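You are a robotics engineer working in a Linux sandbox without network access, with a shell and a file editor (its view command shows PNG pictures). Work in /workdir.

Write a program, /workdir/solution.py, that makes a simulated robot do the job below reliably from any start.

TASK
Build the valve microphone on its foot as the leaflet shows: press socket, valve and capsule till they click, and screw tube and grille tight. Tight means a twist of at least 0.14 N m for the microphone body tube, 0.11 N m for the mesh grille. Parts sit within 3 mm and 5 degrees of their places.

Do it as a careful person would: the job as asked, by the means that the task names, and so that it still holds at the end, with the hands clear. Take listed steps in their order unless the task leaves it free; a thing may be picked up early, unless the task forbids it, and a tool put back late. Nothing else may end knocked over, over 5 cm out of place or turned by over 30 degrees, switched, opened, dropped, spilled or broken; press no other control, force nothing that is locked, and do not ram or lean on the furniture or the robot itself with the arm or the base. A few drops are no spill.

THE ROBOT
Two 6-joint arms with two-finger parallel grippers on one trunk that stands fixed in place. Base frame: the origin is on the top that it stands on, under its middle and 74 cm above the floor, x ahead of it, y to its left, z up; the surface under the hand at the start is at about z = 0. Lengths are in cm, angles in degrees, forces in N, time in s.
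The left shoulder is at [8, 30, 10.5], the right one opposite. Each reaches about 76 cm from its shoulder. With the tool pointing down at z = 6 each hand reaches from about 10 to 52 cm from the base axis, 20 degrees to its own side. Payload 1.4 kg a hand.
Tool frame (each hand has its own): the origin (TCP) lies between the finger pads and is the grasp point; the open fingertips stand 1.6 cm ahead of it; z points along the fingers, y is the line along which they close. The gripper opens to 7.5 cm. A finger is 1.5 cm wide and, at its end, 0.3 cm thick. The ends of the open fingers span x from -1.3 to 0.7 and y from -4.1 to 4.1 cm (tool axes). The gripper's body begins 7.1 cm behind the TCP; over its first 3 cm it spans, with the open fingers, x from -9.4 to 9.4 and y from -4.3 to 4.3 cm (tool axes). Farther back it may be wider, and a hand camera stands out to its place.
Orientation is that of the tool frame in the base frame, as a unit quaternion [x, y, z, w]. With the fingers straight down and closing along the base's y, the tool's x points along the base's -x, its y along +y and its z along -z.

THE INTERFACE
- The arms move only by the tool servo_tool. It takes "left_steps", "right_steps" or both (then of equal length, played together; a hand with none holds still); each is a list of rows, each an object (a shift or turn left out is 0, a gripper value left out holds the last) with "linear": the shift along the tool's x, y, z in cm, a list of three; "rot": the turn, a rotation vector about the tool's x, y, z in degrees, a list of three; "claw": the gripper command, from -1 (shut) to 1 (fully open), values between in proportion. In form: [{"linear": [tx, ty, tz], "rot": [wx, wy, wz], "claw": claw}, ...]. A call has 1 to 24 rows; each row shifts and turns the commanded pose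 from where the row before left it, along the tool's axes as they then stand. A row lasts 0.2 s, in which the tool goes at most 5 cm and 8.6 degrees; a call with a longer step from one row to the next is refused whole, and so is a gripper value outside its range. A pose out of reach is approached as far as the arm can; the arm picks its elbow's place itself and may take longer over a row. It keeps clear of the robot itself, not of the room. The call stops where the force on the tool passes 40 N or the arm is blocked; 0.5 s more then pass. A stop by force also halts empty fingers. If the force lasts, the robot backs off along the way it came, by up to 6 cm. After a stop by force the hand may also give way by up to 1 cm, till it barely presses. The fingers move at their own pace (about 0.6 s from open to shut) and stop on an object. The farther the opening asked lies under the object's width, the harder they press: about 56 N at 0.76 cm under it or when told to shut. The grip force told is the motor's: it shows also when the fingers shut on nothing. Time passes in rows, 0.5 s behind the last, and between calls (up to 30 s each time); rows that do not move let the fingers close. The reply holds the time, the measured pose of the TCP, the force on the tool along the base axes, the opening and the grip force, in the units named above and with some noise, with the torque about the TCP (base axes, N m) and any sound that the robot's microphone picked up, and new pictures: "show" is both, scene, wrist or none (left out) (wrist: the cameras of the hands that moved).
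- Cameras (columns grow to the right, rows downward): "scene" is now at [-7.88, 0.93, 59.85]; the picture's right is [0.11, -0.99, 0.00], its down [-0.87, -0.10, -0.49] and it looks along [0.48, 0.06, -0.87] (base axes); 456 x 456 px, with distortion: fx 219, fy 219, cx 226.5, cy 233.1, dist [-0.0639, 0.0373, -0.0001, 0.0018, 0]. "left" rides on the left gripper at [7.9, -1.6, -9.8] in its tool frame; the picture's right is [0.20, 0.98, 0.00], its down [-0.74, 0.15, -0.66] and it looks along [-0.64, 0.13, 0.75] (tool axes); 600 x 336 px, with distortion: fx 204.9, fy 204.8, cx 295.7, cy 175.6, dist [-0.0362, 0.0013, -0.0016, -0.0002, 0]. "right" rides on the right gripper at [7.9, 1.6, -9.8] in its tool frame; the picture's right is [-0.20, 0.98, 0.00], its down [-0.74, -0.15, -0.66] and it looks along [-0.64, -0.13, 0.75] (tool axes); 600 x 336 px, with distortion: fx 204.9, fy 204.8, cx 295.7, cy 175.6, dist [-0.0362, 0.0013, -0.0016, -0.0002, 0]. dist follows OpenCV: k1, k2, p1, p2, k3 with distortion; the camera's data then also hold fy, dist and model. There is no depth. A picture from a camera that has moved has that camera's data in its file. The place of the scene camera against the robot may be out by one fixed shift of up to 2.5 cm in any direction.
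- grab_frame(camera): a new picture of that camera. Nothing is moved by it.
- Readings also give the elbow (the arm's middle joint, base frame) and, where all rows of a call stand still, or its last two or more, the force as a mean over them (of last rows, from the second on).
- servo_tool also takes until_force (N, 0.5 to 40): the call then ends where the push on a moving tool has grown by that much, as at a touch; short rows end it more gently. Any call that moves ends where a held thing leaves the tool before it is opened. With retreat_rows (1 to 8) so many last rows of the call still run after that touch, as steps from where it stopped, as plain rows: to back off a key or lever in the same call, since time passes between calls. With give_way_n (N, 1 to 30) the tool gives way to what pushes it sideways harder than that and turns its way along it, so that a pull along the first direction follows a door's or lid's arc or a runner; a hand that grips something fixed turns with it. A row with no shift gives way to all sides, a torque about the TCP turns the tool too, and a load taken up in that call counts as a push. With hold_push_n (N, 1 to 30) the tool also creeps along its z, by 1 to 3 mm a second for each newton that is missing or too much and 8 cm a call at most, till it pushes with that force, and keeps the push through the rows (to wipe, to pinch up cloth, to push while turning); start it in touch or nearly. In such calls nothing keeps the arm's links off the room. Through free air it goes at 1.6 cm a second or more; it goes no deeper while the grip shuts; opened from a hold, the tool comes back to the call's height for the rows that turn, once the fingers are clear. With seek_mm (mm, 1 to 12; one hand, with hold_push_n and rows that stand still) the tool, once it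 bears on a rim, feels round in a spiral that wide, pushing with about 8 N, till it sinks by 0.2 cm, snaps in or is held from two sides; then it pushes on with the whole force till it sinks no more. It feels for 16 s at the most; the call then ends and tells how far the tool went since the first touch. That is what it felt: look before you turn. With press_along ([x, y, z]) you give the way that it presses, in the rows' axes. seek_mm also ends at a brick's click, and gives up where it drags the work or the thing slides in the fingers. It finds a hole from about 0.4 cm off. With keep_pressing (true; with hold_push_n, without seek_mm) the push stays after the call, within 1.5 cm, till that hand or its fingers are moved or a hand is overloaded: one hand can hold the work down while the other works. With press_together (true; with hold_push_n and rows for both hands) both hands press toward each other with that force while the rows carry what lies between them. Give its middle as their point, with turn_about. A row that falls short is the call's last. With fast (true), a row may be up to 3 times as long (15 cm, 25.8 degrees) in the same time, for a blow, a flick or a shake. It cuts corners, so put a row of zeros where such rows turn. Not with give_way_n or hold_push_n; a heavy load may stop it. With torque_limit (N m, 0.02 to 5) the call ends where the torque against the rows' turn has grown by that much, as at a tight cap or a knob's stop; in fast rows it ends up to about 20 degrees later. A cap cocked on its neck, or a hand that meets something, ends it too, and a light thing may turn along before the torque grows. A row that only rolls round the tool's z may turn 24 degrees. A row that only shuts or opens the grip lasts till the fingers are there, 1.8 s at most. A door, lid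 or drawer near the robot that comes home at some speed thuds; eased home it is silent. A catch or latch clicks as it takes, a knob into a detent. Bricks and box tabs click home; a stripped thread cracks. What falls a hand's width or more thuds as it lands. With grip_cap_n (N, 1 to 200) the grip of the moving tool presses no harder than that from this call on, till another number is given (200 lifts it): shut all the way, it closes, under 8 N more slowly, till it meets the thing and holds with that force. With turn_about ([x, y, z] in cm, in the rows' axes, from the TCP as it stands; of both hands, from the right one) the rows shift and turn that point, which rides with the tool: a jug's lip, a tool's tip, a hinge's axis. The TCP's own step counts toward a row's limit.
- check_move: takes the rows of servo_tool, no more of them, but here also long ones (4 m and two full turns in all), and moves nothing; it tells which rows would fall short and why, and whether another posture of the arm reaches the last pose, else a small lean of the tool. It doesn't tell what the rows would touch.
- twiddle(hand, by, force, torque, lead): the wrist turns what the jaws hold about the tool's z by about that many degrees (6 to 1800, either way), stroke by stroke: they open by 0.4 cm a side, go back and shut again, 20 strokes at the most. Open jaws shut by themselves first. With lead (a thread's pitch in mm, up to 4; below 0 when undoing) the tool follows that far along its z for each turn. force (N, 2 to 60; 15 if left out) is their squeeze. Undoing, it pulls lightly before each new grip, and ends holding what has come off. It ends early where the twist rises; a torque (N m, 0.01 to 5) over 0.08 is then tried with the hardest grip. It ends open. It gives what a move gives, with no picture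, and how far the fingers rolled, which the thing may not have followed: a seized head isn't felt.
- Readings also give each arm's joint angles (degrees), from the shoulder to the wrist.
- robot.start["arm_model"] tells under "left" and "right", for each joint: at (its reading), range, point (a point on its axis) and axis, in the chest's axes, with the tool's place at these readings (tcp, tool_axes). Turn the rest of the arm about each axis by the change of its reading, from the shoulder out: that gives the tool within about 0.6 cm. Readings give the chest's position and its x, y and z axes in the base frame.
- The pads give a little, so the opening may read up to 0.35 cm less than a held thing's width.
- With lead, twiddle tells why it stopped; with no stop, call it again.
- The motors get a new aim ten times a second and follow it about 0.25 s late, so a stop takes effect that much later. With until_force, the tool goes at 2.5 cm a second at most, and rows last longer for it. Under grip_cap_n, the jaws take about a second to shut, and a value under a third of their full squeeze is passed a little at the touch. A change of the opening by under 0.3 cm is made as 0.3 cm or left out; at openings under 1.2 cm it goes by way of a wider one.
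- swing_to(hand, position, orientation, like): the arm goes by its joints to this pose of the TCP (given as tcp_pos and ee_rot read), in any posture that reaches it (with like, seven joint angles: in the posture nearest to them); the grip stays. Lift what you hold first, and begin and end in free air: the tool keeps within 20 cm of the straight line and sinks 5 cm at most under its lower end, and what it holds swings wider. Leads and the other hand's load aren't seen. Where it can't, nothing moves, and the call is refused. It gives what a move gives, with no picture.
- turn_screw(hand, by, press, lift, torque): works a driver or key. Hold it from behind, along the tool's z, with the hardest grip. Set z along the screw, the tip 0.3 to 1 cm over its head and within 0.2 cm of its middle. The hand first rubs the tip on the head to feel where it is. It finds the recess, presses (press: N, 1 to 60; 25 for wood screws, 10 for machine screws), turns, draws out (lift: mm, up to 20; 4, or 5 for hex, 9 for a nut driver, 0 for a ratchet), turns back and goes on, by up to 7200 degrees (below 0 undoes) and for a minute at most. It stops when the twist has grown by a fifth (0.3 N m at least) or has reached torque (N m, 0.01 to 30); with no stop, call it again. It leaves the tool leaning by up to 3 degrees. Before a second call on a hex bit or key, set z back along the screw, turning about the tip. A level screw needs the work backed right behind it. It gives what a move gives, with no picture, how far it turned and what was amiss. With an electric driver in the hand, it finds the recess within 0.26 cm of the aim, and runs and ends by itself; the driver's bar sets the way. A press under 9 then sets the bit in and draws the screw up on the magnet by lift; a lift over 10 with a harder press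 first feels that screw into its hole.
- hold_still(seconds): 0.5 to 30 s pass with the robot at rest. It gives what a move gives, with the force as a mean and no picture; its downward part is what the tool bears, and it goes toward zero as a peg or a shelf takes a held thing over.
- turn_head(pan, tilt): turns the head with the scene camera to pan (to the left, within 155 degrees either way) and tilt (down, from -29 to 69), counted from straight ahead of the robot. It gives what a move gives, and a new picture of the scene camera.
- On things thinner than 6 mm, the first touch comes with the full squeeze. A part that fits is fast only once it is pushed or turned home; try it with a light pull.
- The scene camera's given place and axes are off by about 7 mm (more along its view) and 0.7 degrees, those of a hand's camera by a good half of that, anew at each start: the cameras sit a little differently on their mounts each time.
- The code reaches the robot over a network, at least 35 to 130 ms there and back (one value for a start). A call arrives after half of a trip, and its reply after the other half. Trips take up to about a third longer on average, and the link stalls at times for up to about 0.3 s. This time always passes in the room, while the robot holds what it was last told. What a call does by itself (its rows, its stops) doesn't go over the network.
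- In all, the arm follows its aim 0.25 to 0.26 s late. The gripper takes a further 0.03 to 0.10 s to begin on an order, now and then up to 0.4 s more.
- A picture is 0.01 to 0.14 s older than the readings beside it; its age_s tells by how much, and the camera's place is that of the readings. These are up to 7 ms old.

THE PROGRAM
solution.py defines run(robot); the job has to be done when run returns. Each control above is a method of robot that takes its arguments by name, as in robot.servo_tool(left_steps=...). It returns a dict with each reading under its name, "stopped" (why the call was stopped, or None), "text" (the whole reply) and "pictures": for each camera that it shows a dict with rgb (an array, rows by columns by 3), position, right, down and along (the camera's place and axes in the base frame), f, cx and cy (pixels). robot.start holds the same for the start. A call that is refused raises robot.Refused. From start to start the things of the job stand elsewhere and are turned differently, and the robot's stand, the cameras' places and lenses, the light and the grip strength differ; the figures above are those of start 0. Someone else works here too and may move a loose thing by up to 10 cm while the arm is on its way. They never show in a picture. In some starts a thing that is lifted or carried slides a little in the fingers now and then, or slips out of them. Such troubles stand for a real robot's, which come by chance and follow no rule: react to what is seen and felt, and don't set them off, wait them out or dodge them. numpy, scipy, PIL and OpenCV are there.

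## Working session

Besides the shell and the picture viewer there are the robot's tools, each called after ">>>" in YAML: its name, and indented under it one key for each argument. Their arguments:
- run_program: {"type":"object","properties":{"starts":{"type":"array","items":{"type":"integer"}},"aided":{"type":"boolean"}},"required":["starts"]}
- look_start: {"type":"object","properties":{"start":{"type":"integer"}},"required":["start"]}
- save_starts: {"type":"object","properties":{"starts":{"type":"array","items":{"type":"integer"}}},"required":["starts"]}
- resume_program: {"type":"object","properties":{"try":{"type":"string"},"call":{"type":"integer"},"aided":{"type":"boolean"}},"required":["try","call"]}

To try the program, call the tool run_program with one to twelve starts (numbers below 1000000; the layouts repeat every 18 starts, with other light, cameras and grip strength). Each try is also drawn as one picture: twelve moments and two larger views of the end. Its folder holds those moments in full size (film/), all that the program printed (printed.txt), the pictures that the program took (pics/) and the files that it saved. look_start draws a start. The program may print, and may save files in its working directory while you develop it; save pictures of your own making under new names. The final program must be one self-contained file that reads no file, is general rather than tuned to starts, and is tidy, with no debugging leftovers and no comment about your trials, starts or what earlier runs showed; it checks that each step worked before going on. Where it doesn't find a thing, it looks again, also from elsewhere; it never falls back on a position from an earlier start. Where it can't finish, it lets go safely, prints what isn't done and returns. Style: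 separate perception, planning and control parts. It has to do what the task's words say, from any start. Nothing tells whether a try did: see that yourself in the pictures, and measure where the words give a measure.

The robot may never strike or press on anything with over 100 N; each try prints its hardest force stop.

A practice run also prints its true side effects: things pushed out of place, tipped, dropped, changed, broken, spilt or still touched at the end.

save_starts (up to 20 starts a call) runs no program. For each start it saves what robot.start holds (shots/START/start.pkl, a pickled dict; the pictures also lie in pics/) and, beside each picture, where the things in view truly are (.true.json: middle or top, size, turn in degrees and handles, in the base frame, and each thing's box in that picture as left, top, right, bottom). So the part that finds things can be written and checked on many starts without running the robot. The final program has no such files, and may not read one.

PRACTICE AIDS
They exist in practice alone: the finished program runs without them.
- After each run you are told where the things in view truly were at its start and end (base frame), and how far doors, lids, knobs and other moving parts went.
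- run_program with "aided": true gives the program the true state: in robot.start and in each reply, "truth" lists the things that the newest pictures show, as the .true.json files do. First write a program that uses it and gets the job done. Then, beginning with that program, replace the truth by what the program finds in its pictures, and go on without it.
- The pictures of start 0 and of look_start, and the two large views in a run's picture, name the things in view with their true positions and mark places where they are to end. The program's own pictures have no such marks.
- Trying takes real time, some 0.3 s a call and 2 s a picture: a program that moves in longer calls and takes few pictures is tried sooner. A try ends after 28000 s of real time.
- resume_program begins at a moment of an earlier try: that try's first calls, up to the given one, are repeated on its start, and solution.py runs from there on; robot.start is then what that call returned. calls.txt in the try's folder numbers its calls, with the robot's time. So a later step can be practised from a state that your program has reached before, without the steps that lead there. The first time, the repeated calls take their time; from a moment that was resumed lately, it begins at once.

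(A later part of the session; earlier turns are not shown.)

>>> run_program:
  starts: [0,1,2,3,4,5,6,7,8,9,10,11]
  aided: true

```text
start 0: the program crashed; ended at 13 s after 5 calls; force stops 0; side effects: none; picture: runs/008_start0/film.png
truly, at the start (base frame, cm): microphone foot middle [26.9, 11.1, 3.2], turned -102.0 degrees; output transformer middle [38.9, 31.8, 2.5], turned 127.0 degrees; foam pop shield middle [15.9, -6.4, 3.3], turned -170.0 degrees; valve socket middle [32.8, 25.8, 2.0], turned 16.0 degrees; glass valve middle [39.2, 8.4, 2.2], turned -174.0 degrees; microphone body tube middle [27.0, -8.8, 3.5], turned -179.0 degrees; microphone capsule middle [15.7, 10.0, 1.1], turned 101.0 degrees; mesh grille middle [32.5, -19.2, 3.5], turned 0.0 degrees; microphone kit board middle [30.8, 12.9, 0.8], turned -90.0 degrees; microphone leaflet middle [54.6, 10.8, 13.3], turned -90.0 degrees; yellow kids t-shirt middle [31.2, 57.7, 2.7], its own corners (two of the hem, then the upper outer ends) [[24.3, 59.2, 0.1], [37.8, 68.7, 0.7], [38.8, 55.0, 0.2], [31.0, 56.4, 0.1]], the middle of its top edge [37.4, 54.9, 0.6], 20% lying open; stickers stock case middle [73.5, -15.0, 4.0], turned 0.0 degrees
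truly, at the end (base frame, cm): microphone foot middle [26.9, 11.1, 3.2], turned -102.0 degrees; output transformer middle [38.9, 31.8, 2.5], turned 127.0 degrees; foam pop shield middle [15.9, -6.4, 3.3], turned -170.0 degrees; valve socket middle [32.8, 25.8, 2.0], turned 16.0 degrees; glass valve middle [39.2, 8.4, 2.2], turned -174.0 degrees; microphone body tube middle [27.0, -8.8, 3.5], turned -179.0 degrees; microphone capsule middle [15.7, 10.0, 1.1], turned 101.0 degrees; mesh grille middle [32.5, -19.2, 3.5], turned 0.0 degrees; microphone kit board middle [30.8, 12.9, 0.8], turned -90.0 degrees; microphone leaflet middle [54.6, 10.8, 13.3], turned -90.0 degrees; yellow kids t-shirt middle [31.2, 57.7, 2.7], its own corners (two of the hem, then the upper outer ends) [[24.3, 59.2, 0.1], [37.8, 68.7, 0.7], [38.8, 55.0, 0.2], [31.0, 56.4, 0.1]], the middle of its top edge [37.4, 54.9, 0.6], 20% lying open
Traceback (most recent call last):
  File "solution.py", line 1084, in run
    try: dev_main(r)
         ~~~~~~~~^^^
  File "solution.py", line 1089, in dev_main
    j=Job(r); shots=j.survey()
                    ~~~~~~~~^^
  File "solution.py", line 1066, in survey
    shots.append(self.body.shoot(hand.name))
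                 ~~~~~~~~~~~~~~~^^^^^^^^^^^
  File "solution.py", line 949, in shoot
    return Shot(camera, self.call("grab_frame", camera=camera)["pictures"][camera], self.hands)
                        ~~~~~~~~~^^^^^^^^^^^^^^^^^^^^^^^^^^^^^
  File "solution.py", line 945, in call
    hand.read(self.reply)
    ~~~~~~~~~^^^^^^^^^^^^
  File "solution.py", line 964, in read
    told = pose(reply[self.name + "_tcp_pos"], Rotation.from_quat(reply[self.name + "_ee_rot"]).as_matrix())
                ~~~~~^^^^^^^^^^^^^^^^^^^^^^^^
KeyError: 'left_tcp_pos'

start 1: the program crashed; ended at 12 s after 5 calls; force stops 0; side effects: none; picture: runs/008_start1/film.png
truly, at the start (base frame, cm): microphone foot middle [28.3, -1.3, 3.2], turned 90.0 degrees; output transformer middle [27.4, 23.1, 2.5], turned 102.0 degrees; foam pop shield middle [25.3, -14.6, 3.9], turned -90.0 degrees; valve socket middle [37.0, 24.0, 2.0], turned 108.0 degrees; glass valve middle [39.4, 6.1, 2.2], turned 71.0 degrees; microphone body tube middle [39.1, -1.8, 3.5], turned -130.0 degrees; microphone capsule middle [19.6, 10.9, 2.2], turned 46.0 degrees; mesh grille middle [37.5, -23.7, 3.5], turned 177.0 degrees; microphone leaflet middle [53.9, 7.9, 13.3], turned -90.0 degrees; microphone kit board middle [30.8, 7.9, 0.8], turned -90.0 degrees; yellow kids t-shirt middle [31.2, 52.7, 2.7], its own corners (two of the hem, then the upper outer ends) [[24.3, 54.2, 0.1], [37.8, 63.7, 0.7], [38.8, 50.0, 0.2], [31.0, 51.4, 0.1]], the middle of its top edge [37.4, 49.9, 0.6], 20% lying open; stickers stock case middle [73.5, -20.0, 4.0], turned 0.0 degrees
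truly, at the end (base frame, cm): microphone foot middle [28.3, -1.3, 3.2], turned 90.0 degrees; output transformer middle [27.4, 23.1, 2.5], turned 102.0 degrees; foam pop shield middle [25.3, -14.6, 3.9], turned -90.0 degrees; valve socket middle [37.0, 24.0, 2.0], turned 108.0 degrees; glass valve middle [39.4, 6.1, 2.2], turned 71.0 degrees; microphone body tube middle [39.1, -1.8, 3.5], turned -130.0 degrees; microphone capsule middle [19.6, 10.9, 2.2], turned 46.0 degrees; mesh grille middle [37.5, -23.7, 3.5], turned 177.0 degrees; yellow kids t-shirt middle [31.2, 52.7, 2.7], its own corners (two of the hem, then the upper outer ends) [[24.3, 54.2, 0.1], [37.8, 63.7, 0.7], [38.8, 50.0, 0.2], [31.0, 51.4, 0.1]], the middle of its top edge [37.4, 49.9, 0.6], 20% lying open; microphone kit board middle [30.8, 7.9, 0.8], turned -90.0 degrees; microphone leaflet middle [53.9, 7.9, 13.3], turned -90.0 degrees
Traceback (most recent call last):
  File "solution.py", line 1084, in run
    try: dev_main(r)
         ~~~~~~~~^^^
  File "solution.py", line 1089, in dev_main
    j=Job(r); shots=j.survey()
                    ~~~~~~~~^^
  File "solution.py", line 1066, in survey
    shots.append(self.body.shoot(hand.name))
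                 ~~~~~~~~~~~~~~~^^^^^^^^^^^
  File "solution.py", line 949, in shoot
    return Shot(camera, self.call("grab_frame", camera=camera)["pictures"][camera], self.hands)
                        ~~~~~~~~~^^^^^^^^^^^^^^^^^^^^^^^^^^^^^
  File "solution.py", line 945, in call
    hand.read(self.reply)
    ~~~~~~~~~^^^^^^^^^^^^
  File "solution.py", line 964, in read
    told = pose(reply[self.name + "_tcp_pos"], Rotation.from_quat(reply[self.name + "_ee_rot"]).as_matrix())
                ~~~~~^^^^^^^^^^^^^^^^^^^^^^^^
KeyError: 'left_tcp_pos'

start 2: the program crashed; ended at 12 s after 5 calls; force stops 0; side effects: none; picture: runs/008_start2/film.png
truly, at the start (base frame, cm): microphone foot middle [25.7, 13.8, 3.2], turned 171.0 degrees; output transformer middle [33.3, 25.9, 2.5], turned -27.0 degrees; foam pop shield middle [12.4, -9.2, 3.3], turned 70.0 degrees; valve socket middle [38.0, 3.5, 2.0], turned -179.0 degrees; glass valve middle [27.0, 31.8, 2.2], turned 90.0 degrees; microphone body tube middle [36.4, 12.7, 3.5], turned 152.0 degrees; microphone capsule middle [20.1, -5.0, 2.2], turned 87.0 degrees; mesh grille middle [27.4, -19.0, 3.5], turned -163.0 degrees; microphone leaflet middle [54.4, 15.6, 13.3], turned -89.0 degrees; microphone kit board middle [29.0, 11.9, 0.8], turned -94.0 degrees; yellow kids t-shirt middle [31.2, 57.7, 2.7], its own corners (two of the hem, then the upper outer ends) [[24.3, 59.2, 0.1], [37.8, 68.7, 0.7], [38.8, 55.0, 0.2], [31.0, 56.4, 0.1]], the middle of its top edge [37.4, 54.9, 0.6], 20% lying open; stickers stock case middle [73.5, -15.0, 4.0], turned 0.0 degrees
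truly, at the end (base frame, cm): microphone foot middle [25.7, 13.8, 3.2], turned 171.0 degrees; output transformer middle [33.3, 25.9, 2.5], turned -27.0 degrees; foam pop shield middle [12.4, -9.2, 3.3], turned 70.0 degrees; valve socket middle [38.0, 3.5, 2.0], turned -179.0 degrees; glass valve middle [27.0, 31.8, 2.2], turned 90.0 degrees; microphone body tube middle [36.4, 12.7, 3.5], turned 152.0 degrees; microphone capsule middle [20.1, -5.0, 2.2], turned 87.0 degrees; mesh grille middle [27.4, -19.0, 3.5], turned -163.0 degrees; microphone kit board middle [29.0, 11.9, 0.8], turned -94.0 degrees; yellow kids t-shirt middle [31.2, 57.7, 2.7], its own corners (two of the hem, then the upper outer ends) [[24.3, 59.2, 0.1], [37.8, 68.7, 0.7], [38.8, 55.0, 0.2], [31.0, 56.4, 0.1]], the middle of its top edge [37.4, 54.9, 0.6], 20% lying open; microphone leaflet middle [54.4, 15.6, 13.3], turned -89.0 degrees
Traceback (most recent call last):
  File "solution.py", line 1084, in run
    try: dev_main(r)
         ~~~~~~~~^^^
  File "solution.py", line 1089, in dev_main
    j=Job(r); shots=j.survey()
                    ~~~~~~~~^^
  File "solution.py", line 1066, in survey
    shots.append(self.body.shoot(hand.name))
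                 ~~~~~~~~~~~~~~~^^^^^^^^^^^
  File "solution.py", line 949, in shoot
    return Shot(camera, self.call("grab_frame", camera=camera)["pictures"][camera], self.hands)
                        ~~~~~~~~~^^^^^^^^^^^^^^^^^^^^^^^^^^^^^
  File "solution.py", line 945, in call
    hand.read(self.reply)
    ~~~~~~~~~^^^^^^^^^^^^
  File "solution.py", line 964, in read
    told = pose(reply[self.name + "_tcp_pos"], Rotation.from_quat(reply[self.name + "_ee_rot"]).as_matrix())
                ~~~~~^^^^^^^^^^^^^^^^^^^^^^^^
KeyError: 'left_tcp_pos'

start 3: the program crashed; ended at 13 s after 5 calls; force stops 0; side effects: none; picture: runs/008_start3/film.png
truly, at the start (base frame, cm): microphone foot middle [26.0, 12.8, 3.2], turned 162.0 degrees; output transformer middle [40.7, 8.5, 2.5], turned -109.0 degrees; foam pop shield middle [25.9, -11.2, 3.9], turned 165.0 degrees; valve socket middle [25.7, 32.2, 2.0], turned 144.0 degrees; glass valve middle [36.5, 13.8, 2.2], turned -48.0 degrees; microphone body tube middle [32.2, -1.4, 3.5], turned 12.0 degrees; microphone capsule middle [21.9, 1.1, 2.2], turned -112.0 degrees; mesh grille middle [41.5, -16.6, 3.5], turned 39.0 degrees; microphone leaflet middle [53.9, 12.9, 13.3], turned -90.0 degrees; microphone kit board middle [30.8, 12.9, 0.8], turned -90.0 degrees; yellow kids t-shirt middle [31.2, 57.7, 2.7], its own corners (two of the hem, then the upper outer ends) [[24.3, 59.2, 0.1], [37.8, 68.7, 0.7], [38.8, 55.0, 0.2], [31.0, 56.4, 0.1]], the middle of its top edge [37.4, 54.9, 0.6], 20% lying open; stickers stock case middle [73.5, -15.0, 4.0], turned 0.0 degrees
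truly, at the end (base frame, cm): microphone foot middle [26.0, 12.8, 3.2], turned 162.0 degrees; output transformer middle [40.7, 8.5, 2.5], turned -109.0 degrees; foam pop shield middle [25.9, -11.2, 3.9], turned 165.0 degrees; valve socket middle [25.7, 32.2, 2.0], turned 144.0 degrees; glass valve middle [36.5, 13.8, 2.2], turned -48.0 degrees; microphone body tube middle [32.2, -1.4, 3.5], turned 12.0 degrees; microphone capsule middle [21.9, 1.1, 2.2], turned -112.0 degrees; mesh grille middle [41.5, -16.6, 3.5], turned 39.0 degrees; microphone kit board middle [30.8, 12.9, 0.8], turned -90.0 degrees; microphone leaflet middle [53.9, 12.9, 13.3], turned -90.0 degrees; yellow kids t-shirt middle [31.2, 57.7, 2.7], its own corners (two of the hem, then the upper outer ends) [[24.3, 59.2, 0.1], [37.8, 68.7, 0.7], [38.8, 55.0, 0.2], [31.0, 56.4, 0.1]], the middle of its top edge [37.4, 54.9, 0.6], 20% lying open
Traceback (most recent call last):
  File "solution.py", line 1084, in run
    try: dev_main(r)
         ~~~~~~~~^^^
  File "solution.py", line 1089, in dev_main
    j=Job(r); shots=j.survey()
                    ~~~~~~~~^^
  File "solution.py", line 1066, in survey
    shots.append(self.body.shoot(hand.name))
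                 ~~~~~~~~~~~~~~~^^^^^^^^^^^
  File "solution.py", line 949, in shoot
    return Shot(camera, self.call("grab_frame", camera=camera)["pictures"][camera], self.hands)
                        ~~~~~~~~~^^^^^^^^^^^^^^^^^^^^^^^^^^^^^
  File "solution.py", line 945, in call
    hand.read(self.reply)
    ~~~~~~~~~^^^^^^^^^^^^
  File "solution.py", line 964, in read
    told = pose(reply[self.name + "_tcp_pos"], Rotation.from_quat(reply[self.name + "_ee_rot"]).as_matrix())
                ~~~~~^^^^^^^^^^^^^^^^^^^^^^^^
KeyError: 'left_tcp_pos'

start 4: the program crashed; ended at 14 s after 5 calls; force stops 0; side effects: none; picture: runs/008_start4/film.png
truly, at the start (base frame, cm): microphone foot middle [30.2, 3.7, 3.2], turned -98.0 degrees; output transformer middle [25.7, 18.5, 2.5], turned -6.0 degrees; foam pop shield middle [11.9, -15.5, 3.6], turned 115.0 degrees; valve socket middle [21.1, 24.6, 2.0], turned -65.0 degrees; glass valve middle [27.7, -6.7, 2.1], turned -85.0 degrees; microphone body tube middle [33.1, 19.8, 3.5], turned 26.0 degrees; microphone capsule middle [11.0, 16.8, 1.1], turned 62.0 degrees; mesh grille middle [18.9, -25.3, 3.5], turned 121.0 degrees; microphone leaflet middle [49.7, 7.9, 13.3], turned -91.0 degrees; microphone kit board middle [25.3, 5.2, 0.8], turned -90.0 degrees; stickers stock case middle [68.5, -20.0, 4.0], turned 0.0 degrees; yellow kids t-shirt middle [26.2, 52.7, 2.7], its own corners (two of the hem, then the upper outer ends) [[19.3, 54.2, 0.1], [32.8, 63.7, 0.7], [33.8, 50.0, 0.2], [26.0, 51.4, 0.1]], the middle of its top edge [32.4, 49.9, 0.6], 20% lying open
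truly, at the end (base frame, cm): microphone foot middle [30.2, 3.7, 3.2], turned -98.0 degrees; output transformer middle [25.7, 18.5, 2.5], turned -6.0 degrees; foam pop shield middle [11.9, -15.5, 3.6], turned 115.0 degrees; valve socket middle [21.1, 24.6, 2.0], turned -65.0 degrees; glass valve middle [27.7, -6.7, 2.1], turned -85.0 degrees; microphone body tube middle [33.1, 19.8, 3.5], turned 26.0 degrees; microphone capsule middle [11.0, 16.8, 1.1], turned 62.0 degrees; mesh grille middle [18.9, -25.3, 3.5], turned 121.0 degrees; microphone leaflet middle [49.7, 7.9, 13.3], turned -91.0 degrees; microphone kit board middle [25.3, 5.2, 0.8], turned -90.0 degrees; yellow kids t-shirt middle [26.2, 52.7, 2.7], its own corners (two of the hem, then the upper outer ends) [[19.3, 54.2, 0.1], [32.8, 63.7, 0.7], [33.8, 50.0, 0.2], [26.0, 51.4, 0.1]], the middle of its top edge [32.4, 49.9, 0.6], 20% lying open
Traceback (most recent call last):
  File "solution.py", line 1084, in run
    try: dev_main(r)
         ~~~~~~~~^^^
  File "solution.py", line 1089, in dev_main
    j=Job(r); shots=j.survey()
                    ~~~~~~~~^^
  File "solution.py", line 1066, in survey
    shots.append(self.body.shoot(hand.name))
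                 ~~~~~~~~~~~~~~~^^^^^^^^^^^
  File "solution.py", line 949, in shoot
    return Shot(camera, self.call("grab_frame", camera=camera)["pictures"][camera], self.hands)
                        ~~~~~~~~~^^^^^^^^^^^^^^^^^^^^^^^^^^^^^
  File "solution.py", line 945, in call
    hand.read(self.reply)
    ~~~~~~~~~^^^^^^^^^^^^
  File "solution.py", line 964, in read
    told = pose(reply[self.name + "_tcp_pos"], Rotation.from_quat(reply[self.name + "_ee_rot"]).as_matrix())
                ~~~~~^^^^^^^^^^^^^^^^^^^^^^^^
KeyError: 'left_tcp_pos'

start 5: the program crashed; ended at 13 s after 5 calls; force stops 0; side effects: none; picture: runs/008_start5/film.png
truly, at the start (base frame, cm): microphone foot middle [31.6, 10.2, 3.2], turned -14.0 degrees; output transformer middle [38.0, 28.3, 2.5], turned -95.0 degrees; foam pop shield middle [17.1, 17.3, 3.5], turned -40.0 degrees; valve socket middle [31.9, 29.4, 2.0], turned 47.0 degrees; glass valve middle [41.5, -2.0, 2.2], turned 64.0 degrees; microphone body tube middle [36.3, -5.1, 6.3], turned -90.0 degrees; microphone capsule middle [16.7, -2.9, 1.4], turned 70.0 degrees; mesh grille middle [37.7, -21.5, 3.5], turned 162.0 degrees; microphone leaflet middle [53.9, 7.9, 13.3], turned -90.0 degrees; microphone kit board middle [30.8, 7.9, 0.8], turned -90.0 degrees; yellow kids t-shirt middle [31.2, 52.7, 2.7], its own corners (two of the hem, then the upper outer ends) [[24.3, 54.2, 0.1], [37.8, 63.7, 0.7], [38.8, 50.0, 0.2], [31.0, 51.4, 0.1]], the middle of its top edge [37.4, 49.9, 0.6], 20% lying open; stickers stock case middle [73.5, -20.0, 4.0], turned 0.0 degrees
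truly, at the end (base frame, cm): microphone foot middle [31.6, 10.2, 3.2], turned -14.0 degrees; output transformer middle [38.0, 28.3, 2.5], turned -95.0 degrees; foam pop shield middle [17.1, 17.3, 3.5], turned -40.0 degrees; valve socket middle [31.9, 29.4, 2.0], turned 47.0 degrees; glass valve middle [41.5, -2.0, 2.2], turned 64.0 degrees; microphone body tube middle [36.3, -5.1, 6.3], turned -90.0 degrees; microphone capsule middle [16.7, -2.9, 1.4], turned 70.0 degrees; mesh grille middle [37.7, -21.5, 3.5], turned 162.0 degrees; microphone kit board middle [30.8, 7.9, 0.8], turned -90.0 degrees; microphone leaflet middle [53.9, 7.9, 13.3], turned -90.0 degrees; yellow kids t-shirt middle [31.2, 52.7, 2.7], its own corners (two of the hem, then the upper outer ends) [[24.3, 54.2, 0.1], [37.8, 63.7, 0.7], [38.8, 50.0, 0.2], [31.0, 51.4, 0.1]], the middle of its top edge [37.4, 49.9, 0.6], 20% lying open
Traceback (most recent call last):
  File "solution.py", line 1084, in run
    try: dev_main(r)
         ~~~~~~~~^^^
  File "solution.py", line 1089, in dev_main
    j=Job(r); shots=j.survey()
                    ~~~~~~~~^^
  File "solution.py", line 1066, in survey
    shots.append(self.body.shoot(hand.name))
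                 ~~~~~~~~~~~~~~~^^^^^^^^^^^
  File "solution.py", line 949, in shoot
    return Shot(camera, self.call("grab_frame", camera=camera)["pictures"][camera], self.hands)
                        ~~~~~~~~~^^^^^^^^^^^^^^^^^^^^^^^^^^^^^
  File "solution.py", line 945, in call
    hand.read(self.reply)
    ~~~~~~~~~^^^^^^^^^^^^
  File "solution.py", line 964, in read
    told = pose(reply[self.name + "_tcp_pos"], Rotation.from_quat(reply[self.name + "_ee_rot"]).as_matrix())
                ~~~~~^^^^^^^^^^^^^^^^^^^^^^^^
KeyError: 'left_tcp_pos'

start 6: the program crashed; ended at 13 s after 5 calls; force stops 0; side effects: none; picture: runs/008_start6/film.png
truly, at the start (base frame, cm): microphone foot middle [30.6, 0.7, 3.2], turned -89.0 degrees; output transformer middle [40.6, 18.7, 2.5], turned -48.0 degrees; foam pop shield middle [15.4, -14.5, 2.8], turned -148.0 degrees; valve socket middle [28.1, 20.1, 2.0], turned -174.0 degrees; glass valve middle [40.7, 4.3, 2.2], turned 26.0 degrees; microphone body tube middle [27.8, -10.6, 3.5], turned -156.0 degrees; microphone capsule middle [20.1, 9.9, 2.2], turned -132.0 degrees; mesh grille middle [39.0, -26.2, 3.5], turned -139.0 degrees; yellow kids t-shirt middle [31.2, 47.7, 2.7], its own corners (two of the hem, then the upper outer ends) [[24.3, 49.2, 0.1], [37.8, 58.7, 0.7], [38.8, 45.0, 0.2], [31.0, 46.4, 0.1]], the middle of its top edge [37.4, 44.9, 0.6], 20% lying open; microphone leaflet middle [53.9, 2.9, 13.3], turned -90.0 degrees; microphone kit board middle [30.6, 0.7, 0.8], turned -89.0 degrees; stickers stock case middle [73.5, -25.0, 4.0], turned 0.0 degrees
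truly, at the end (base frame, cm): microphone foot middle [30.6, 0.7, 3.2], turned -89.0 degrees; output transformer middle [40.6, 18.7, 2.5], turned -48.0 degrees; foam pop shield middle [15.4, -14.5, 2.8], turned -148.0 degrees; valve socket middle [28.1, 20.1, 2.0], turned -174.0 degrees; glass valve middle [40.7, 4.3, 2.2], turned 26.0 degrees; microphone body tube middle [27.8, -10.6, 3.5], turned -156.0 degrees; microphone capsule middle [20.1, 9.9, 2.2], turned -132.0 degrees; mesh grille middle [39.0, -26.2, 3.5], turned -139.0 degrees; microphone kit board middle [30.6, 0.7, 0.8], turned -89.0 degrees; microphone leaflet middle [53.9, 2.9, 13.3], turned -90.0 degrees; yellow kids t-shirt middle [31.2, 47.7, 2.7], its own corners (two of the hem, then the upper outer ends) [[24.3, 49.2, 0.1], [37.8, 58.7, 0.7], [38.8, 45.0, 0.2], [31.0, 46.4, 0.1]], the middle of its top edge [37.4, 44.9, 0.6], 20% lying open
Traceback (most recent call last):
  File "solution.py", line 1084, in run
    try: dev_main(r)
         ~~~~~~~~^^^
  File "solution.py", line 1089, in dev_main
    j=Job(r); shots=j.survey()
                    ~~~~~~~~^^
  File "solution.py", line 1066, in survey
    shots.append(self.body.shoot(hand.name))
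                 ~~~~~~~~~~~~~~~^^^^^^^^^^^
  File "solution.py", line 949, in shoot
    return Shot(camera, self.call("grab_frame", camera=camera)["pictures"][camera], self.hands)
                        ~~~~~~~~~^^^^^^^^^^^^^^^^^^^^^^^^^^^^^
  File "solution.py", line 945, in call
    hand.read(self.reply)
    ~~~~~~~~~^^^^^^^^^^^^
  File "solution.py", line 964, in read
    told = pose(reply[self.name + "_tcp_pos"], Rotation.from_quat(reply[self.name + "_ee_rot"]).as_matrix())
                ~~~~~^^^^^^^^^^^^^^^^^^^^^^^^
KeyError: 'left_tcp_pos'

start 7: the program crashed; ended at 12 s after 5 calls; force stops 0; side effects: none; picture: runs/008_start7/film.png
truly, at the start (base frame, cm): microphone foot middle [35.4, 3.9, 3.2], turned 95.0 degrees; output transformer middle [31.8, 16.9, 2.5], turned 175.0 degrees; foam pop shield middle [16.2, -10.6, 3.4], turned 23.0 degrees; valve socket middle [30.7, 27.9, 2.0], turned -10.0 degrees; glass valve middle [41.1, 18.0, 2.2], turned 169.0 degrees; microphone body tube middle [40.6, -7.5, 3.5], turned 53.0 degrees; microphone capsule middle [15.5, -1.8, 1.1], turned -96.0 degrees; mesh grille middle [39.0, -19.1, 3.5], turned -114.0 degrees; microphone kit board middle [30.8, 7.9, 0.8], turned -90.0 degrees; yellow kids t-shirt middle [31.2, 52.7, 2.7], its own corners (two of the hem, then the upper outer ends) [[24.3, 54.2, 0.1], [37.8, 63.7, 0.7], [38.8, 50.0, 0.2], [31.0, 51.4, 0.1]], the middle of its top edge [37.4, 49.9, 0.6], 20% lying open; microphone leaflet middle [54.5, 4.1, 13.3], turned -90.0 degrees; stickers stock case middle [73.5, -20.0, 4.0], turned 0.0 degrees
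truly, at the end (base frame, cm): microphone foot middle [35.4, 3.9, 3.2], turned 95.0 degrees; output transformer middle [31.8, 16.9, 2.5], turned 175.0 degrees; foam pop shield middle [16.2, -10.6, 3.4], turned 23.0 degrees; valve socket middle [30.7, 27.9, 2.0], turned -10.0 degrees; glass valve middle [41.1, 18.0, 2.2], turned 169.0 degrees; microphone body tube middle [40.6, -7.5, 3.5], turned 53.0 degrees; microphone capsule middle [15.5, -1.8, 1.1], turned -96.0 degrees; mesh grille middle [39.0, -19.1, 3.5], turned -114.0 degrees; microphone kit board middle [30.8, 7.9, 0.8], turned -90.0 degrees; yellow kids t-shirt middle [31.2, 52.7, 2.7], its own corners (two of the hem, then the upper outer ends) [[24.3, 54.2, 0.1], [37.8, 63.7, 0.7], [38.8, 50.0, 0.2], [31.0, 51.4, 0.1]], the middle of its top edge [37.4, 49.9, 0.6], 20% lying open; microphone leaflet middle [54.5, 4.1, 13.3], turned -90.0 degrees
Traceback (most recent call last):
  File "solution.py", line 1084, in run
    try: dev_main(r)
         ~~~~~~~~^^^
  File "solution.py", line 1089, in dev_main
    j=Job(r); shots=j.survey()
                    ~~~~~~~~^^
  File "solution.py", line 1066, in survey
    shots.append(self.body.shoot(hand.name))
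                 ~~~~~~~~~~~~~~~^^^^^^^^^^^
  File "solution.py", line 949, in shoot
    return Shot(camera, self.call("grab_frame", camera=camera)["pictures"][camera], self.hands)
                        ~~~~~~~~~^^^^^^^^^^^^^^^^^^^^^^^^^^^^^
  File "solution.py", line 945, in call
    hand.read(self.reply)
    ~~~~~~~~~^^^^^^^^^^^^
  File "solution.py", line 964, in read
    told = pose(reply[self.name + "_tcp_pos"], Rotation.from_quat(reply[self.name + "_ee_rot"]).as_matrix())
                ~~~~~^^^^^^^^^^^^^^^^^^^^^^^^
KeyError: 'left_tcp_pos'

start 8: the program crashed; ended at 12 s after 5 calls; force stops 0; side effects: none; picture: runs/008_start8/film.png
truly, at the start (base frame, cm): microphone foot middle [30.8, 12.9, 3.2], turned -90.0 degrees; output transformer middle [32.6, 23.5, 2.5], turned 1.0 degrees; foam pop shield middle [17.5, 0.5, 3.6], turned 62.0 degrees; valve socket middle [27.9, 33.9, 2.0], turned 92.0 degrees; glass valve middle [41.2, 15.8, 2.1], turned 114.0 degrees; microphone body tube middle [33.8, -5.1, 3.5], turned -167.0 degrees; microphone capsule middle [21.3, -11.3, 2.2], turned 171.0 degrees; mesh grille middle [34.0, -17.3, 3.5], turned -85.0 degrees; microphone leaflet middle [53.9, 12.9, 13.3], turned -90.0 degrees; microphone kit board middle [30.8, 12.9, 0.8], turned -90.0 degrees; yellow kids t-shirt middle [31.2, 57.7, 2.7], its own corners (two of the hem, then the upper outer ends) [[24.3, 59.2, 0.1], [37.8, 68.7, 0.7], [38.8, 55.0, 0.2], [31.0, 56.4, 0.1]], the middle of its top edge [37.4, 54.9, 0.6], 20% lying open; stickers stock case middle [73.5, -15.0, 4.0], turned 0.0 degrees
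truly, at the end (base frame, cm): microphone foot middle [30.8, 12.9, 3.2], turned -90.0 degrees; output transformer middle [32.6, 23.5, 2.5], turned 1.0 degrees; foam pop shield middle [17.5, 0.5, 3.6], turned 62.0 degrees; valve socket middle [27.9, 33.9, 2.0], turned 92.0 degrees; glass valve middle [41.2, 15.8, 2.1], turned 114.0 degrees; microphone body tube middle [33.8, -5.1, 3.5], turned -167.0 degrees; microphone capsule middle [21.3, -11.3, 2.2], turned 171.0 degrees; mesh grille middle [34.0, -17.3, 3.5], turned -85.0 degrees; microphone kit board middle [30.8, 12.9, 0.8], turned -90.0 degrees; yellow kids t-shirt middle [31.2, 57.7, 2.7], its own corners (two of the hem, then the upper outer ends) [[24.3, 59.2, 0.1], [37.8, 68.7, 0.7], [38.8, 55.0, 0.2], [31.0, 56.4, 0.1]], the middle of its top edge [37.4, 54.9, 0.6], 20% lying open; microphone leaflet middle [53.9, 12.9, 13.3], turned -90.0 degrees
Traceback (most recent call last):
  File "solution.py", line 1084, in run
    try: dev_main(r)
         ~~~~~~~~^^^
  File "solution.py", line 1089, in dev_main
    j=Job(r); shots=j.survey()
                    ~~~~~~~~^^
  File "solution.py", line 1066, in survey
    shots.append(self.body.shoot(hand.name))
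                 ~~~~~~~~~~~~~~~^^^^^^^^^^^
  File "solution.py", line 949, in shoot
    return Shot(camera, self.call("grab_frame", camera=camera)["pictures"][camera], self.hands)
                        ~~~~~~~~~^^^^^^^^^^^^^^^^^^^^^^^^^^^^^
  File "solution.py", line 945, in call
    hand.read(self.reply)
    ~~~~~~~~~^^^^^^^^^^^^
  File "solution.py", line 964, in read
    told = pose(reply[self.name + "_tcp_pos"], Rotation.from_quat(reply[self.name + "_ee_rot"]).as_matrix())
                ~~~~~^^^^^^^^^^^^^^^^^^^^^^^^
KeyError: 'left_tcp_pos'

start 9: the program crashed; ended at 12 s after 5 calls; force stops 0; side effects: none; picture: runs/008_start9/film.png
truly, at the start (base frame, cm): microphone foot middle [29.6, 10.0, 3.2], turned 68.0 degrees; output transformer middle [29.0, 25.4, 2.5], turned -82.0 degrees; foam pop shield middle [15.4, -15.3, 2.8], turned -39.0 degrees; valve socket middle [40.7, 27.4, 2.0], turned 83.0 degrees; glass valve middle [25.8, 20.9, 3.7], turned -90.0 degrees; microphone body tube middle [32.5, -4.6, 3.5], turned 100.0 degrees; microphone capsule middle [19.7, -5.6, 2.2], turned 28.0 degrees; mesh grille middle [35.9, -18.8, 3.5], turned 28.0 degrees; microphone leaflet middle [53.9, 7.9, 13.3], turned -90.0 degrees; microphone kit board middle [30.8, 7.9, 0.8], turned -90.0 degrees; yellow kids t-shirt middle [31.2, 52.7, 2.7], its own corners (two of the hem, then the upper outer ends) [[24.3, 54.2, 0.1], [37.8, 63.7, 0.7], [38.8, 50.0, 0.2], [31.0, 51.4, 0.1]], the middle of its top edge [37.4, 49.9, 0.6], 20% lying open; stickers stock case middle [73.5, -20.0, 4.0], turned 0.0 degrees
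truly, at the end (base frame, cm): microphone foot middle [29.6, 10.0, 3.2], turned 68.0 degrees; output transformer middle [29.0, 25.4, 2.5], turned -82.0 degrees; foam pop shield middle [15.4, -15.3, 2.8], turned -39.0 degrees; valve socket middle [40.7, 27.4, 2.0], turned 83.0 degrees; glass valve middle [25.8, 20.9, 3.7], turned -90.0 degrees; microphone body tube middle [32.5, -4.6, 3.5], turned 100.0 degrees; microphone capsule middle [19.7, -5.6, 2.2], turned 28.0 degrees; mesh grille middle [35.9, -18.8, 3.5], turned 28.0 degrees; yellow kids t-shirt middle [31.2, 52.7, 2.7], its own corners (two of the hem, then the upper outer ends) [[24.3, 54.2, 0.1], [37.8, 63.7, 0.7], [38.8, 50.0, 0.2], [31.0, 51.4, 0.1]], the middle of its top edge [37.4, 49.9, 0.6], 20% lying open; microphone kit board middle [30.8, 7.9, 0.8], turned -90.0 degrees; microphone leaflet middle [53.9, 7.9, 13.3], turned -90.0 degrees
Traceback (most recent call last):
  File "solution.py", line 1084, in run
    try: dev_main(r)
         ~~~~~~~~^^^
  File "solution.py", line 1089, in dev_main
    j=Job(r); shots=j.survey()
                    ~~~~~~~~^^
  File "solution.py", line 1066, in survey
    shots.append(self.body.shoot(hand.name))
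                 ~~~~~~~~~~~~~~~^^^^^^^^^^^
  File "solution.py", line 949, in shoot
    return Shot(camera, self.call("grab_frame", camera=camera)["pictures"][camera], self.hands)
                        ~~~~~~~~~^^^^^^^^^^^^^^^^^^^^^^^^^^^^^
  File "solution.py", line 945, in call
    hand.read(self.reply)
    ~~~~~~~~~^^^^^^^^^^^^
  File "solution.py", line 964, in read
    told = pose(reply[self.name + "_tcp_pos"], Rotation.from_quat(reply[self.name + "_ee_rot"]).as_matrix())
                ~~~~~^^^^^^^^^^^^^^^^^^^^^^^^
KeyError: 'left_tcp_pos'

start 10: the program crashed; ended at 14 s after 5 calls; force stops 0; side effects: none; picture: runs/008_start10/film.png
truly, at the start (base frame, cm): microphone foot middle [28.8, 13.8, 3.2], turned -136.0 degrees; output transformer middle [36.1, 32.6, 2.5], turned -161.0 degrees; foam pop shield middle [15.0, 13.6, 3.9], turned 21.0 degrees; valve socket middle [20.9, 32.9, 2.0], turned 131.0 degrees; glass valve middle [26.6, 31.3, 2.2], turned -124.0 degrees; microphone body tube middle [31.3, -0.1, 6.3], turned -90.0 degrees; microphone capsule middle [20.5, -6.7, 2.2], turned -91.0 degrees; mesh grille middle [35.1, -16.6, 3.5], turned 72.0 degrees; microphone leaflet middle [49.2, 11.4, 13.3], turned -89.0 degrees; microphone kit board middle [25.8, 12.9, 0.8], turned -90.0 degrees; stickers stock case middle [68.5, -15.0, 4.0], turned 0.0 degrees; yellow kids t-shirt middle [26.2, 57.7, 2.7], its own corners (two of the hem, then the upper outer ends) [[19.3, 59.2, 0.1], [32.8, 68.7, 0.7], [33.8, 55.0, 0.2], [26.0, 56.4, 0.1]], the middle of its top edge [32.4, 54.9, 0.6], 20% lying open
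truly, at the end (base frame, cm): microphone foot middle [28.8, 13.8, 3.2], turned -136.0 degrees; output transformer middle [36.1, 32.6, 2.5], turned -161.0 degrees; foam pop shield middle [15.0, 13.6, 3.9], turned 21.0 degrees; valve socket middle [20.9, 32.9, 2.0], turned 131.0 degrees; glass valve middle [26.6, 31.3, 2.2], turned -124.0 degrees; microphone body tube middle [31.3, -0.1, 6.3], turned -90.0 degrees; microphone capsule middle [20.5, -6.7, 2.2], turned -91.0 degrees; mesh grille middle [35.1, -16.6, 3.5], turned 72.0 degrees; microphone kit board middle [25.8, 12.9, 0.8], turned -90.0 degrees; microphone leaflet middle [49.2, 11.4, 13.3], turned -89.0 degrees
Traceback (most recent call last):
  File "solution.py", line 1084, in run
    try: dev_main(r)
         ~~~~~~~~^^^
  File "solution.py", line 1089, in dev_main
    j=Job(r); shots=j.survey()
                    ~~~~~~~~^^
  File "solution.py", line 1066, in survey
    shots.append(self.body.shoot(hand.name))
                 ~~~~~~~~~~~~~~~^^^^^^^^^^^
  File "solution.py", line 949, in shoot
    return Shot(camera, self.call("grab_frame", camera=camera)["pictures"][camera], self.hands)
                        ~~~~~~~~~^^^^^^^^^^^^^^^^^^^^^^^^^^^^^
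  File "solution.py", line 945, in call
    hand.read(self.reply)
    ~~~~~~~~~^^^^^^^^^^^^
  File "solution.py", line 964, in read
    told = pose(reply[self.name + "_tcp_pos"], Rotation.from_quat(reply[self.name + "_ee_rot"]).as_matrix())
                ~~~~~^^^^^^^^^^^^^^^^^^^^^^^^
KeyError: 'left_tcp_pos'

start 11: the program crashed; ended at 13 s after 5 calls; force stops 0; side effects: none; picture: runs/008_start11/film.png
truly, at the start (base frame, cm): microphone foot middle [28.3, 7.2, 3.2], turned 12.0 degrees; output transformer middle [40.0, 23.2, 2.5], turned -167.0 degrees; foam pop shield middle [15.4, -21.3, 3.3], turned 66.0 degrees; valve socket middle [32.3, 18.0, 2.0], turned 115.0 degrees; glass valve middle [26.8, 23.2, 2.2], turned 135.0 degrees; microphone body tube middle [35.5, -12.4, 3.5], turned 32.0 degrees; microphone capsule middle [16.9, -0.8, 1.5], turned -174.0 degrees; mesh grille middle [32.5, -25.2, 3.5], turned -69.0 degrees; yellow kids t-shirt middle [31.2, 47.7, 2.7], its own corners (two of the hem, then the upper outer ends) [[24.3, 49.2, 0.1], [37.8, 58.7, 0.7], [38.8, 45.0, 0.2], [31.0, 46.4, 0.1]], the middle of its top edge [37.4, 44.9, 0.6], 20% lying open; microphone leaflet middle [54.8, 5.2, 13.3], turned -90.0 degrees; microphone kit board middle [30.8, 2.9, 0.8], turned -90.0 degrees; stickers stock case middle [73.5, -25.0, 4.0], turned 0.0 degrees
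truly, at the end (base frame, cm): microphone foot middle [28.3, 7.2, 3.2], turned 12.0 degrees; output transformer middle [40.0, 23.2, 2.5], turned -167.0 degrees; foam pop shield middle [15.4, -21.3, 3.3], turned 66.0 degrees; valve socket middle [32.3, 18.0, 2.0], turned 115.0 degrees; glass valve middle [26.8, 23.2, 2.2], turned 135.0 degrees; microphone body tube middle [35.5, -12.4, 3.5], turned 32.0 degrees; microphone capsule middle [16.9, -0.8, 1.5], turned -174.0 degrees; mesh grille middle [32.5, -25.2, 3.5], turned -69.0 degrees; microphone kit board middle [30.8, 2.9, 0.8], turned -90.0 degrees; microphone leaflet middle [54.8, 5.2, 13.3], turned -90.0 degrees; yellow kids t-shirt middle [31.2, 47.7, 2.7], its own corners (two of the hem, then the upper outer ends) [[24.3, 49.2, 0.1], [37.8, 58.7, 0.7], [38.8, 45.0, 0.2], [31.0, 46.4, 0.1]], the middle of its top edge [37.4, 44.9, 0.6], 20% lying open
Traceback (most recent call last):
  File "solution.py", line 1084, in run
    try: dev_main(r)
         ~~~~~~~~^^^
  File "solution.py", line 1089, in dev_main
    j=Job(r); shots=j.survey()
                    ~~~~~~~~^^
  File "solution.py", line 1066, in survey
    shots.append(self.body.shoot(hand.name))
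                 ~~~~~~~~~~~~~~~^^^^^^^^^^^
  File "solution.py", line 949, in shoot
    return Shot(camera, self.call("grab_frame", camera=camera)["pictures"][camera], self.hands)
                        ~~~~~~~~~^^^^^^^^^^^^^^^^^^^^^^^^^^^^^
  File "solution.py", line 945, in call
    hand.read(self.reply)
    ~~~~~~~~~^^^^^^^^^^^^
  File "solution.py", line 964, in read
    told = pose(reply[self.name + "_tcp_pos"], Rotation.from_quat(reply[self.name + "_ee_rot"]).as_matrix())
                ~~~~~^^^^^^^^^^^^^^^^^^^^^^^^
KeyError: 'left_tcp_pos'
```

```bash
cd /workdir; ls -la dev dev/src; wc -l dev/src/*.py
```

```text
dev:
total 248628
drwxr-xr-x 4 agent agent      4096 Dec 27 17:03 .
drwxr-xr-x 7 agent agent      4096 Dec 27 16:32 ..
-rw-r--r-- 1 agent agent      6049 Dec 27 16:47 ba.py
-rw-r--r-- 1 agent agent 127118735 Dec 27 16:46 ba2.pkl
-rw-r--r-- 1 agent agent      2015 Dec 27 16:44 ba2.py
-rw-r--r-- 1 agent agent 127128490 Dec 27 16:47 ba3.pkl
-rw-r--r-- 1 agent agent      1297 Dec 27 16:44 ba3.py
-rw-r--r-- 1 agent agent      4038 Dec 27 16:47 ba4.py
-rwxr-xr-x 1 agent agent       288 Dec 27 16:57 build.sh
-rw-r--r-- 1 agent agent      1482 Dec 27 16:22 ex1.py
-rw-r--r-- 1 agent agent       616 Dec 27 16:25 ex2.py
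-rw-r--r-- 1 agent agent       644 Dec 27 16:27 ex3.py
-rw-r--r-- 1 agent agent       751 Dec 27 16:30 ex4.py
-rw-r--r-- 1 agent agent      4028 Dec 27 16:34 ex5.py
-rw-r--r-- 1 agent agent      2013 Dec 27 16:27 ex_base.py
-rw-r--r-- 1 agent agent      1324 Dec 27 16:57 fake.py
-rw-r--r-- 1 agent agent       488 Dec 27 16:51 fing.npy
-rw-r--r-- 1 agent agent      3871 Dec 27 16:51 fing.py
-rw-r--r-- 1 agent agent      1186 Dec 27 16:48 k1.py
-rw-r--r-- 1 agent agent      2679 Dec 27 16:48 k2.py
-rw-r--r-- 1 agent agent      1121 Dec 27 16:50 k3.py
-rw-r--r-- 1 agent agent    185769 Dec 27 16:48 kin.pkl
-rw-r--r-- 1 agent agent      1666 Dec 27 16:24 kin.py
-rw-r--r-- 1 agent agent      1572 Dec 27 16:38 lib.py
-rw-r--r-- 1 agent agent       714 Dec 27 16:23 mont.py
drwxr-xr-x 3 agent agent      4096 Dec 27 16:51 old
-rw-r--r-- 1 agent agent      1099 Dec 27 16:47 par.json
drwxr-xr-x 2 agent agent      4096 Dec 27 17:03 src
-rw-r--r-- 1 agent agent       737 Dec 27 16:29 t1.py
-rw-r--r-- 1 agent agent      1195 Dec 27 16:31 t2.py
-rw-r--r-- 1 agent agent      1464 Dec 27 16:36 t3.py
-rw-r--r-- 1 agent agent       602 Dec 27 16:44 t4.py
-rw-r--r-- 1 agent agent       647 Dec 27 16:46 t5.py
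-rw-r--r-- 1 agent agent       715 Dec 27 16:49 t6.py
-rw-r--r-- 1 agent agent       737 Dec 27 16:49 t7.py
-rw-r--r-- 1 agent agent       637 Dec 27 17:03 t8.py
-rw-r--r-- 1 agent agent      5046 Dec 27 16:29 vis0.py
-rw-r--r-- 1 agent agent       415 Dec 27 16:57 x_survey.py
-rw-r--r-- 1 agent agent       456 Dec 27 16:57 zdev.py

dev/src:
total 76
drwxr-xr-x 2 agent agent  4096 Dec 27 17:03 .
drwxr-xr-x 4 agent agent  4096 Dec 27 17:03 ..
-rw-r--r-- 1 agent agent   205 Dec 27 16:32 a0_head.py
-rw-r--r-- 1 agent agent  3080 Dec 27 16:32 a_geom.py
-rw-r--r-- 1 agent agent  7289 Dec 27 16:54 b_solid.py
-rw-r--r-- 1 agent agent  3554 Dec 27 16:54 b_things.py
-rw-r--r-- 1 agent agent 11599 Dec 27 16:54 c_view.py
-rw-r--r-- 1 agent agent  6305 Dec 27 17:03 d_arm.py
-rw-r--r-- 1 agent agent  6833 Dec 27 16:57 e_scene.py
-rw-r--r-- 1 agent agent  5815 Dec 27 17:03 f_plan.py
-rw-r--r-- 1 agent agent  5611 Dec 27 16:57 g_hand.py
-rw-r--r-- 1 agent agent  1547 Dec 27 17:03 h_job.py
   10 dev/src/a0_head.py
  108 dev/src/a_geom.py
  135 dev/src/b_solid.py
   42 dev/src/b_things.py
  258 dev/src/c_view.py
  119 dev/src/d_arm.py
  133 dev/src/e_scene.py
   99 dev/src/f_plan.py
  115 dev/src/g_hand.py
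   36 dev/src/h_job.py
 1055 total
```

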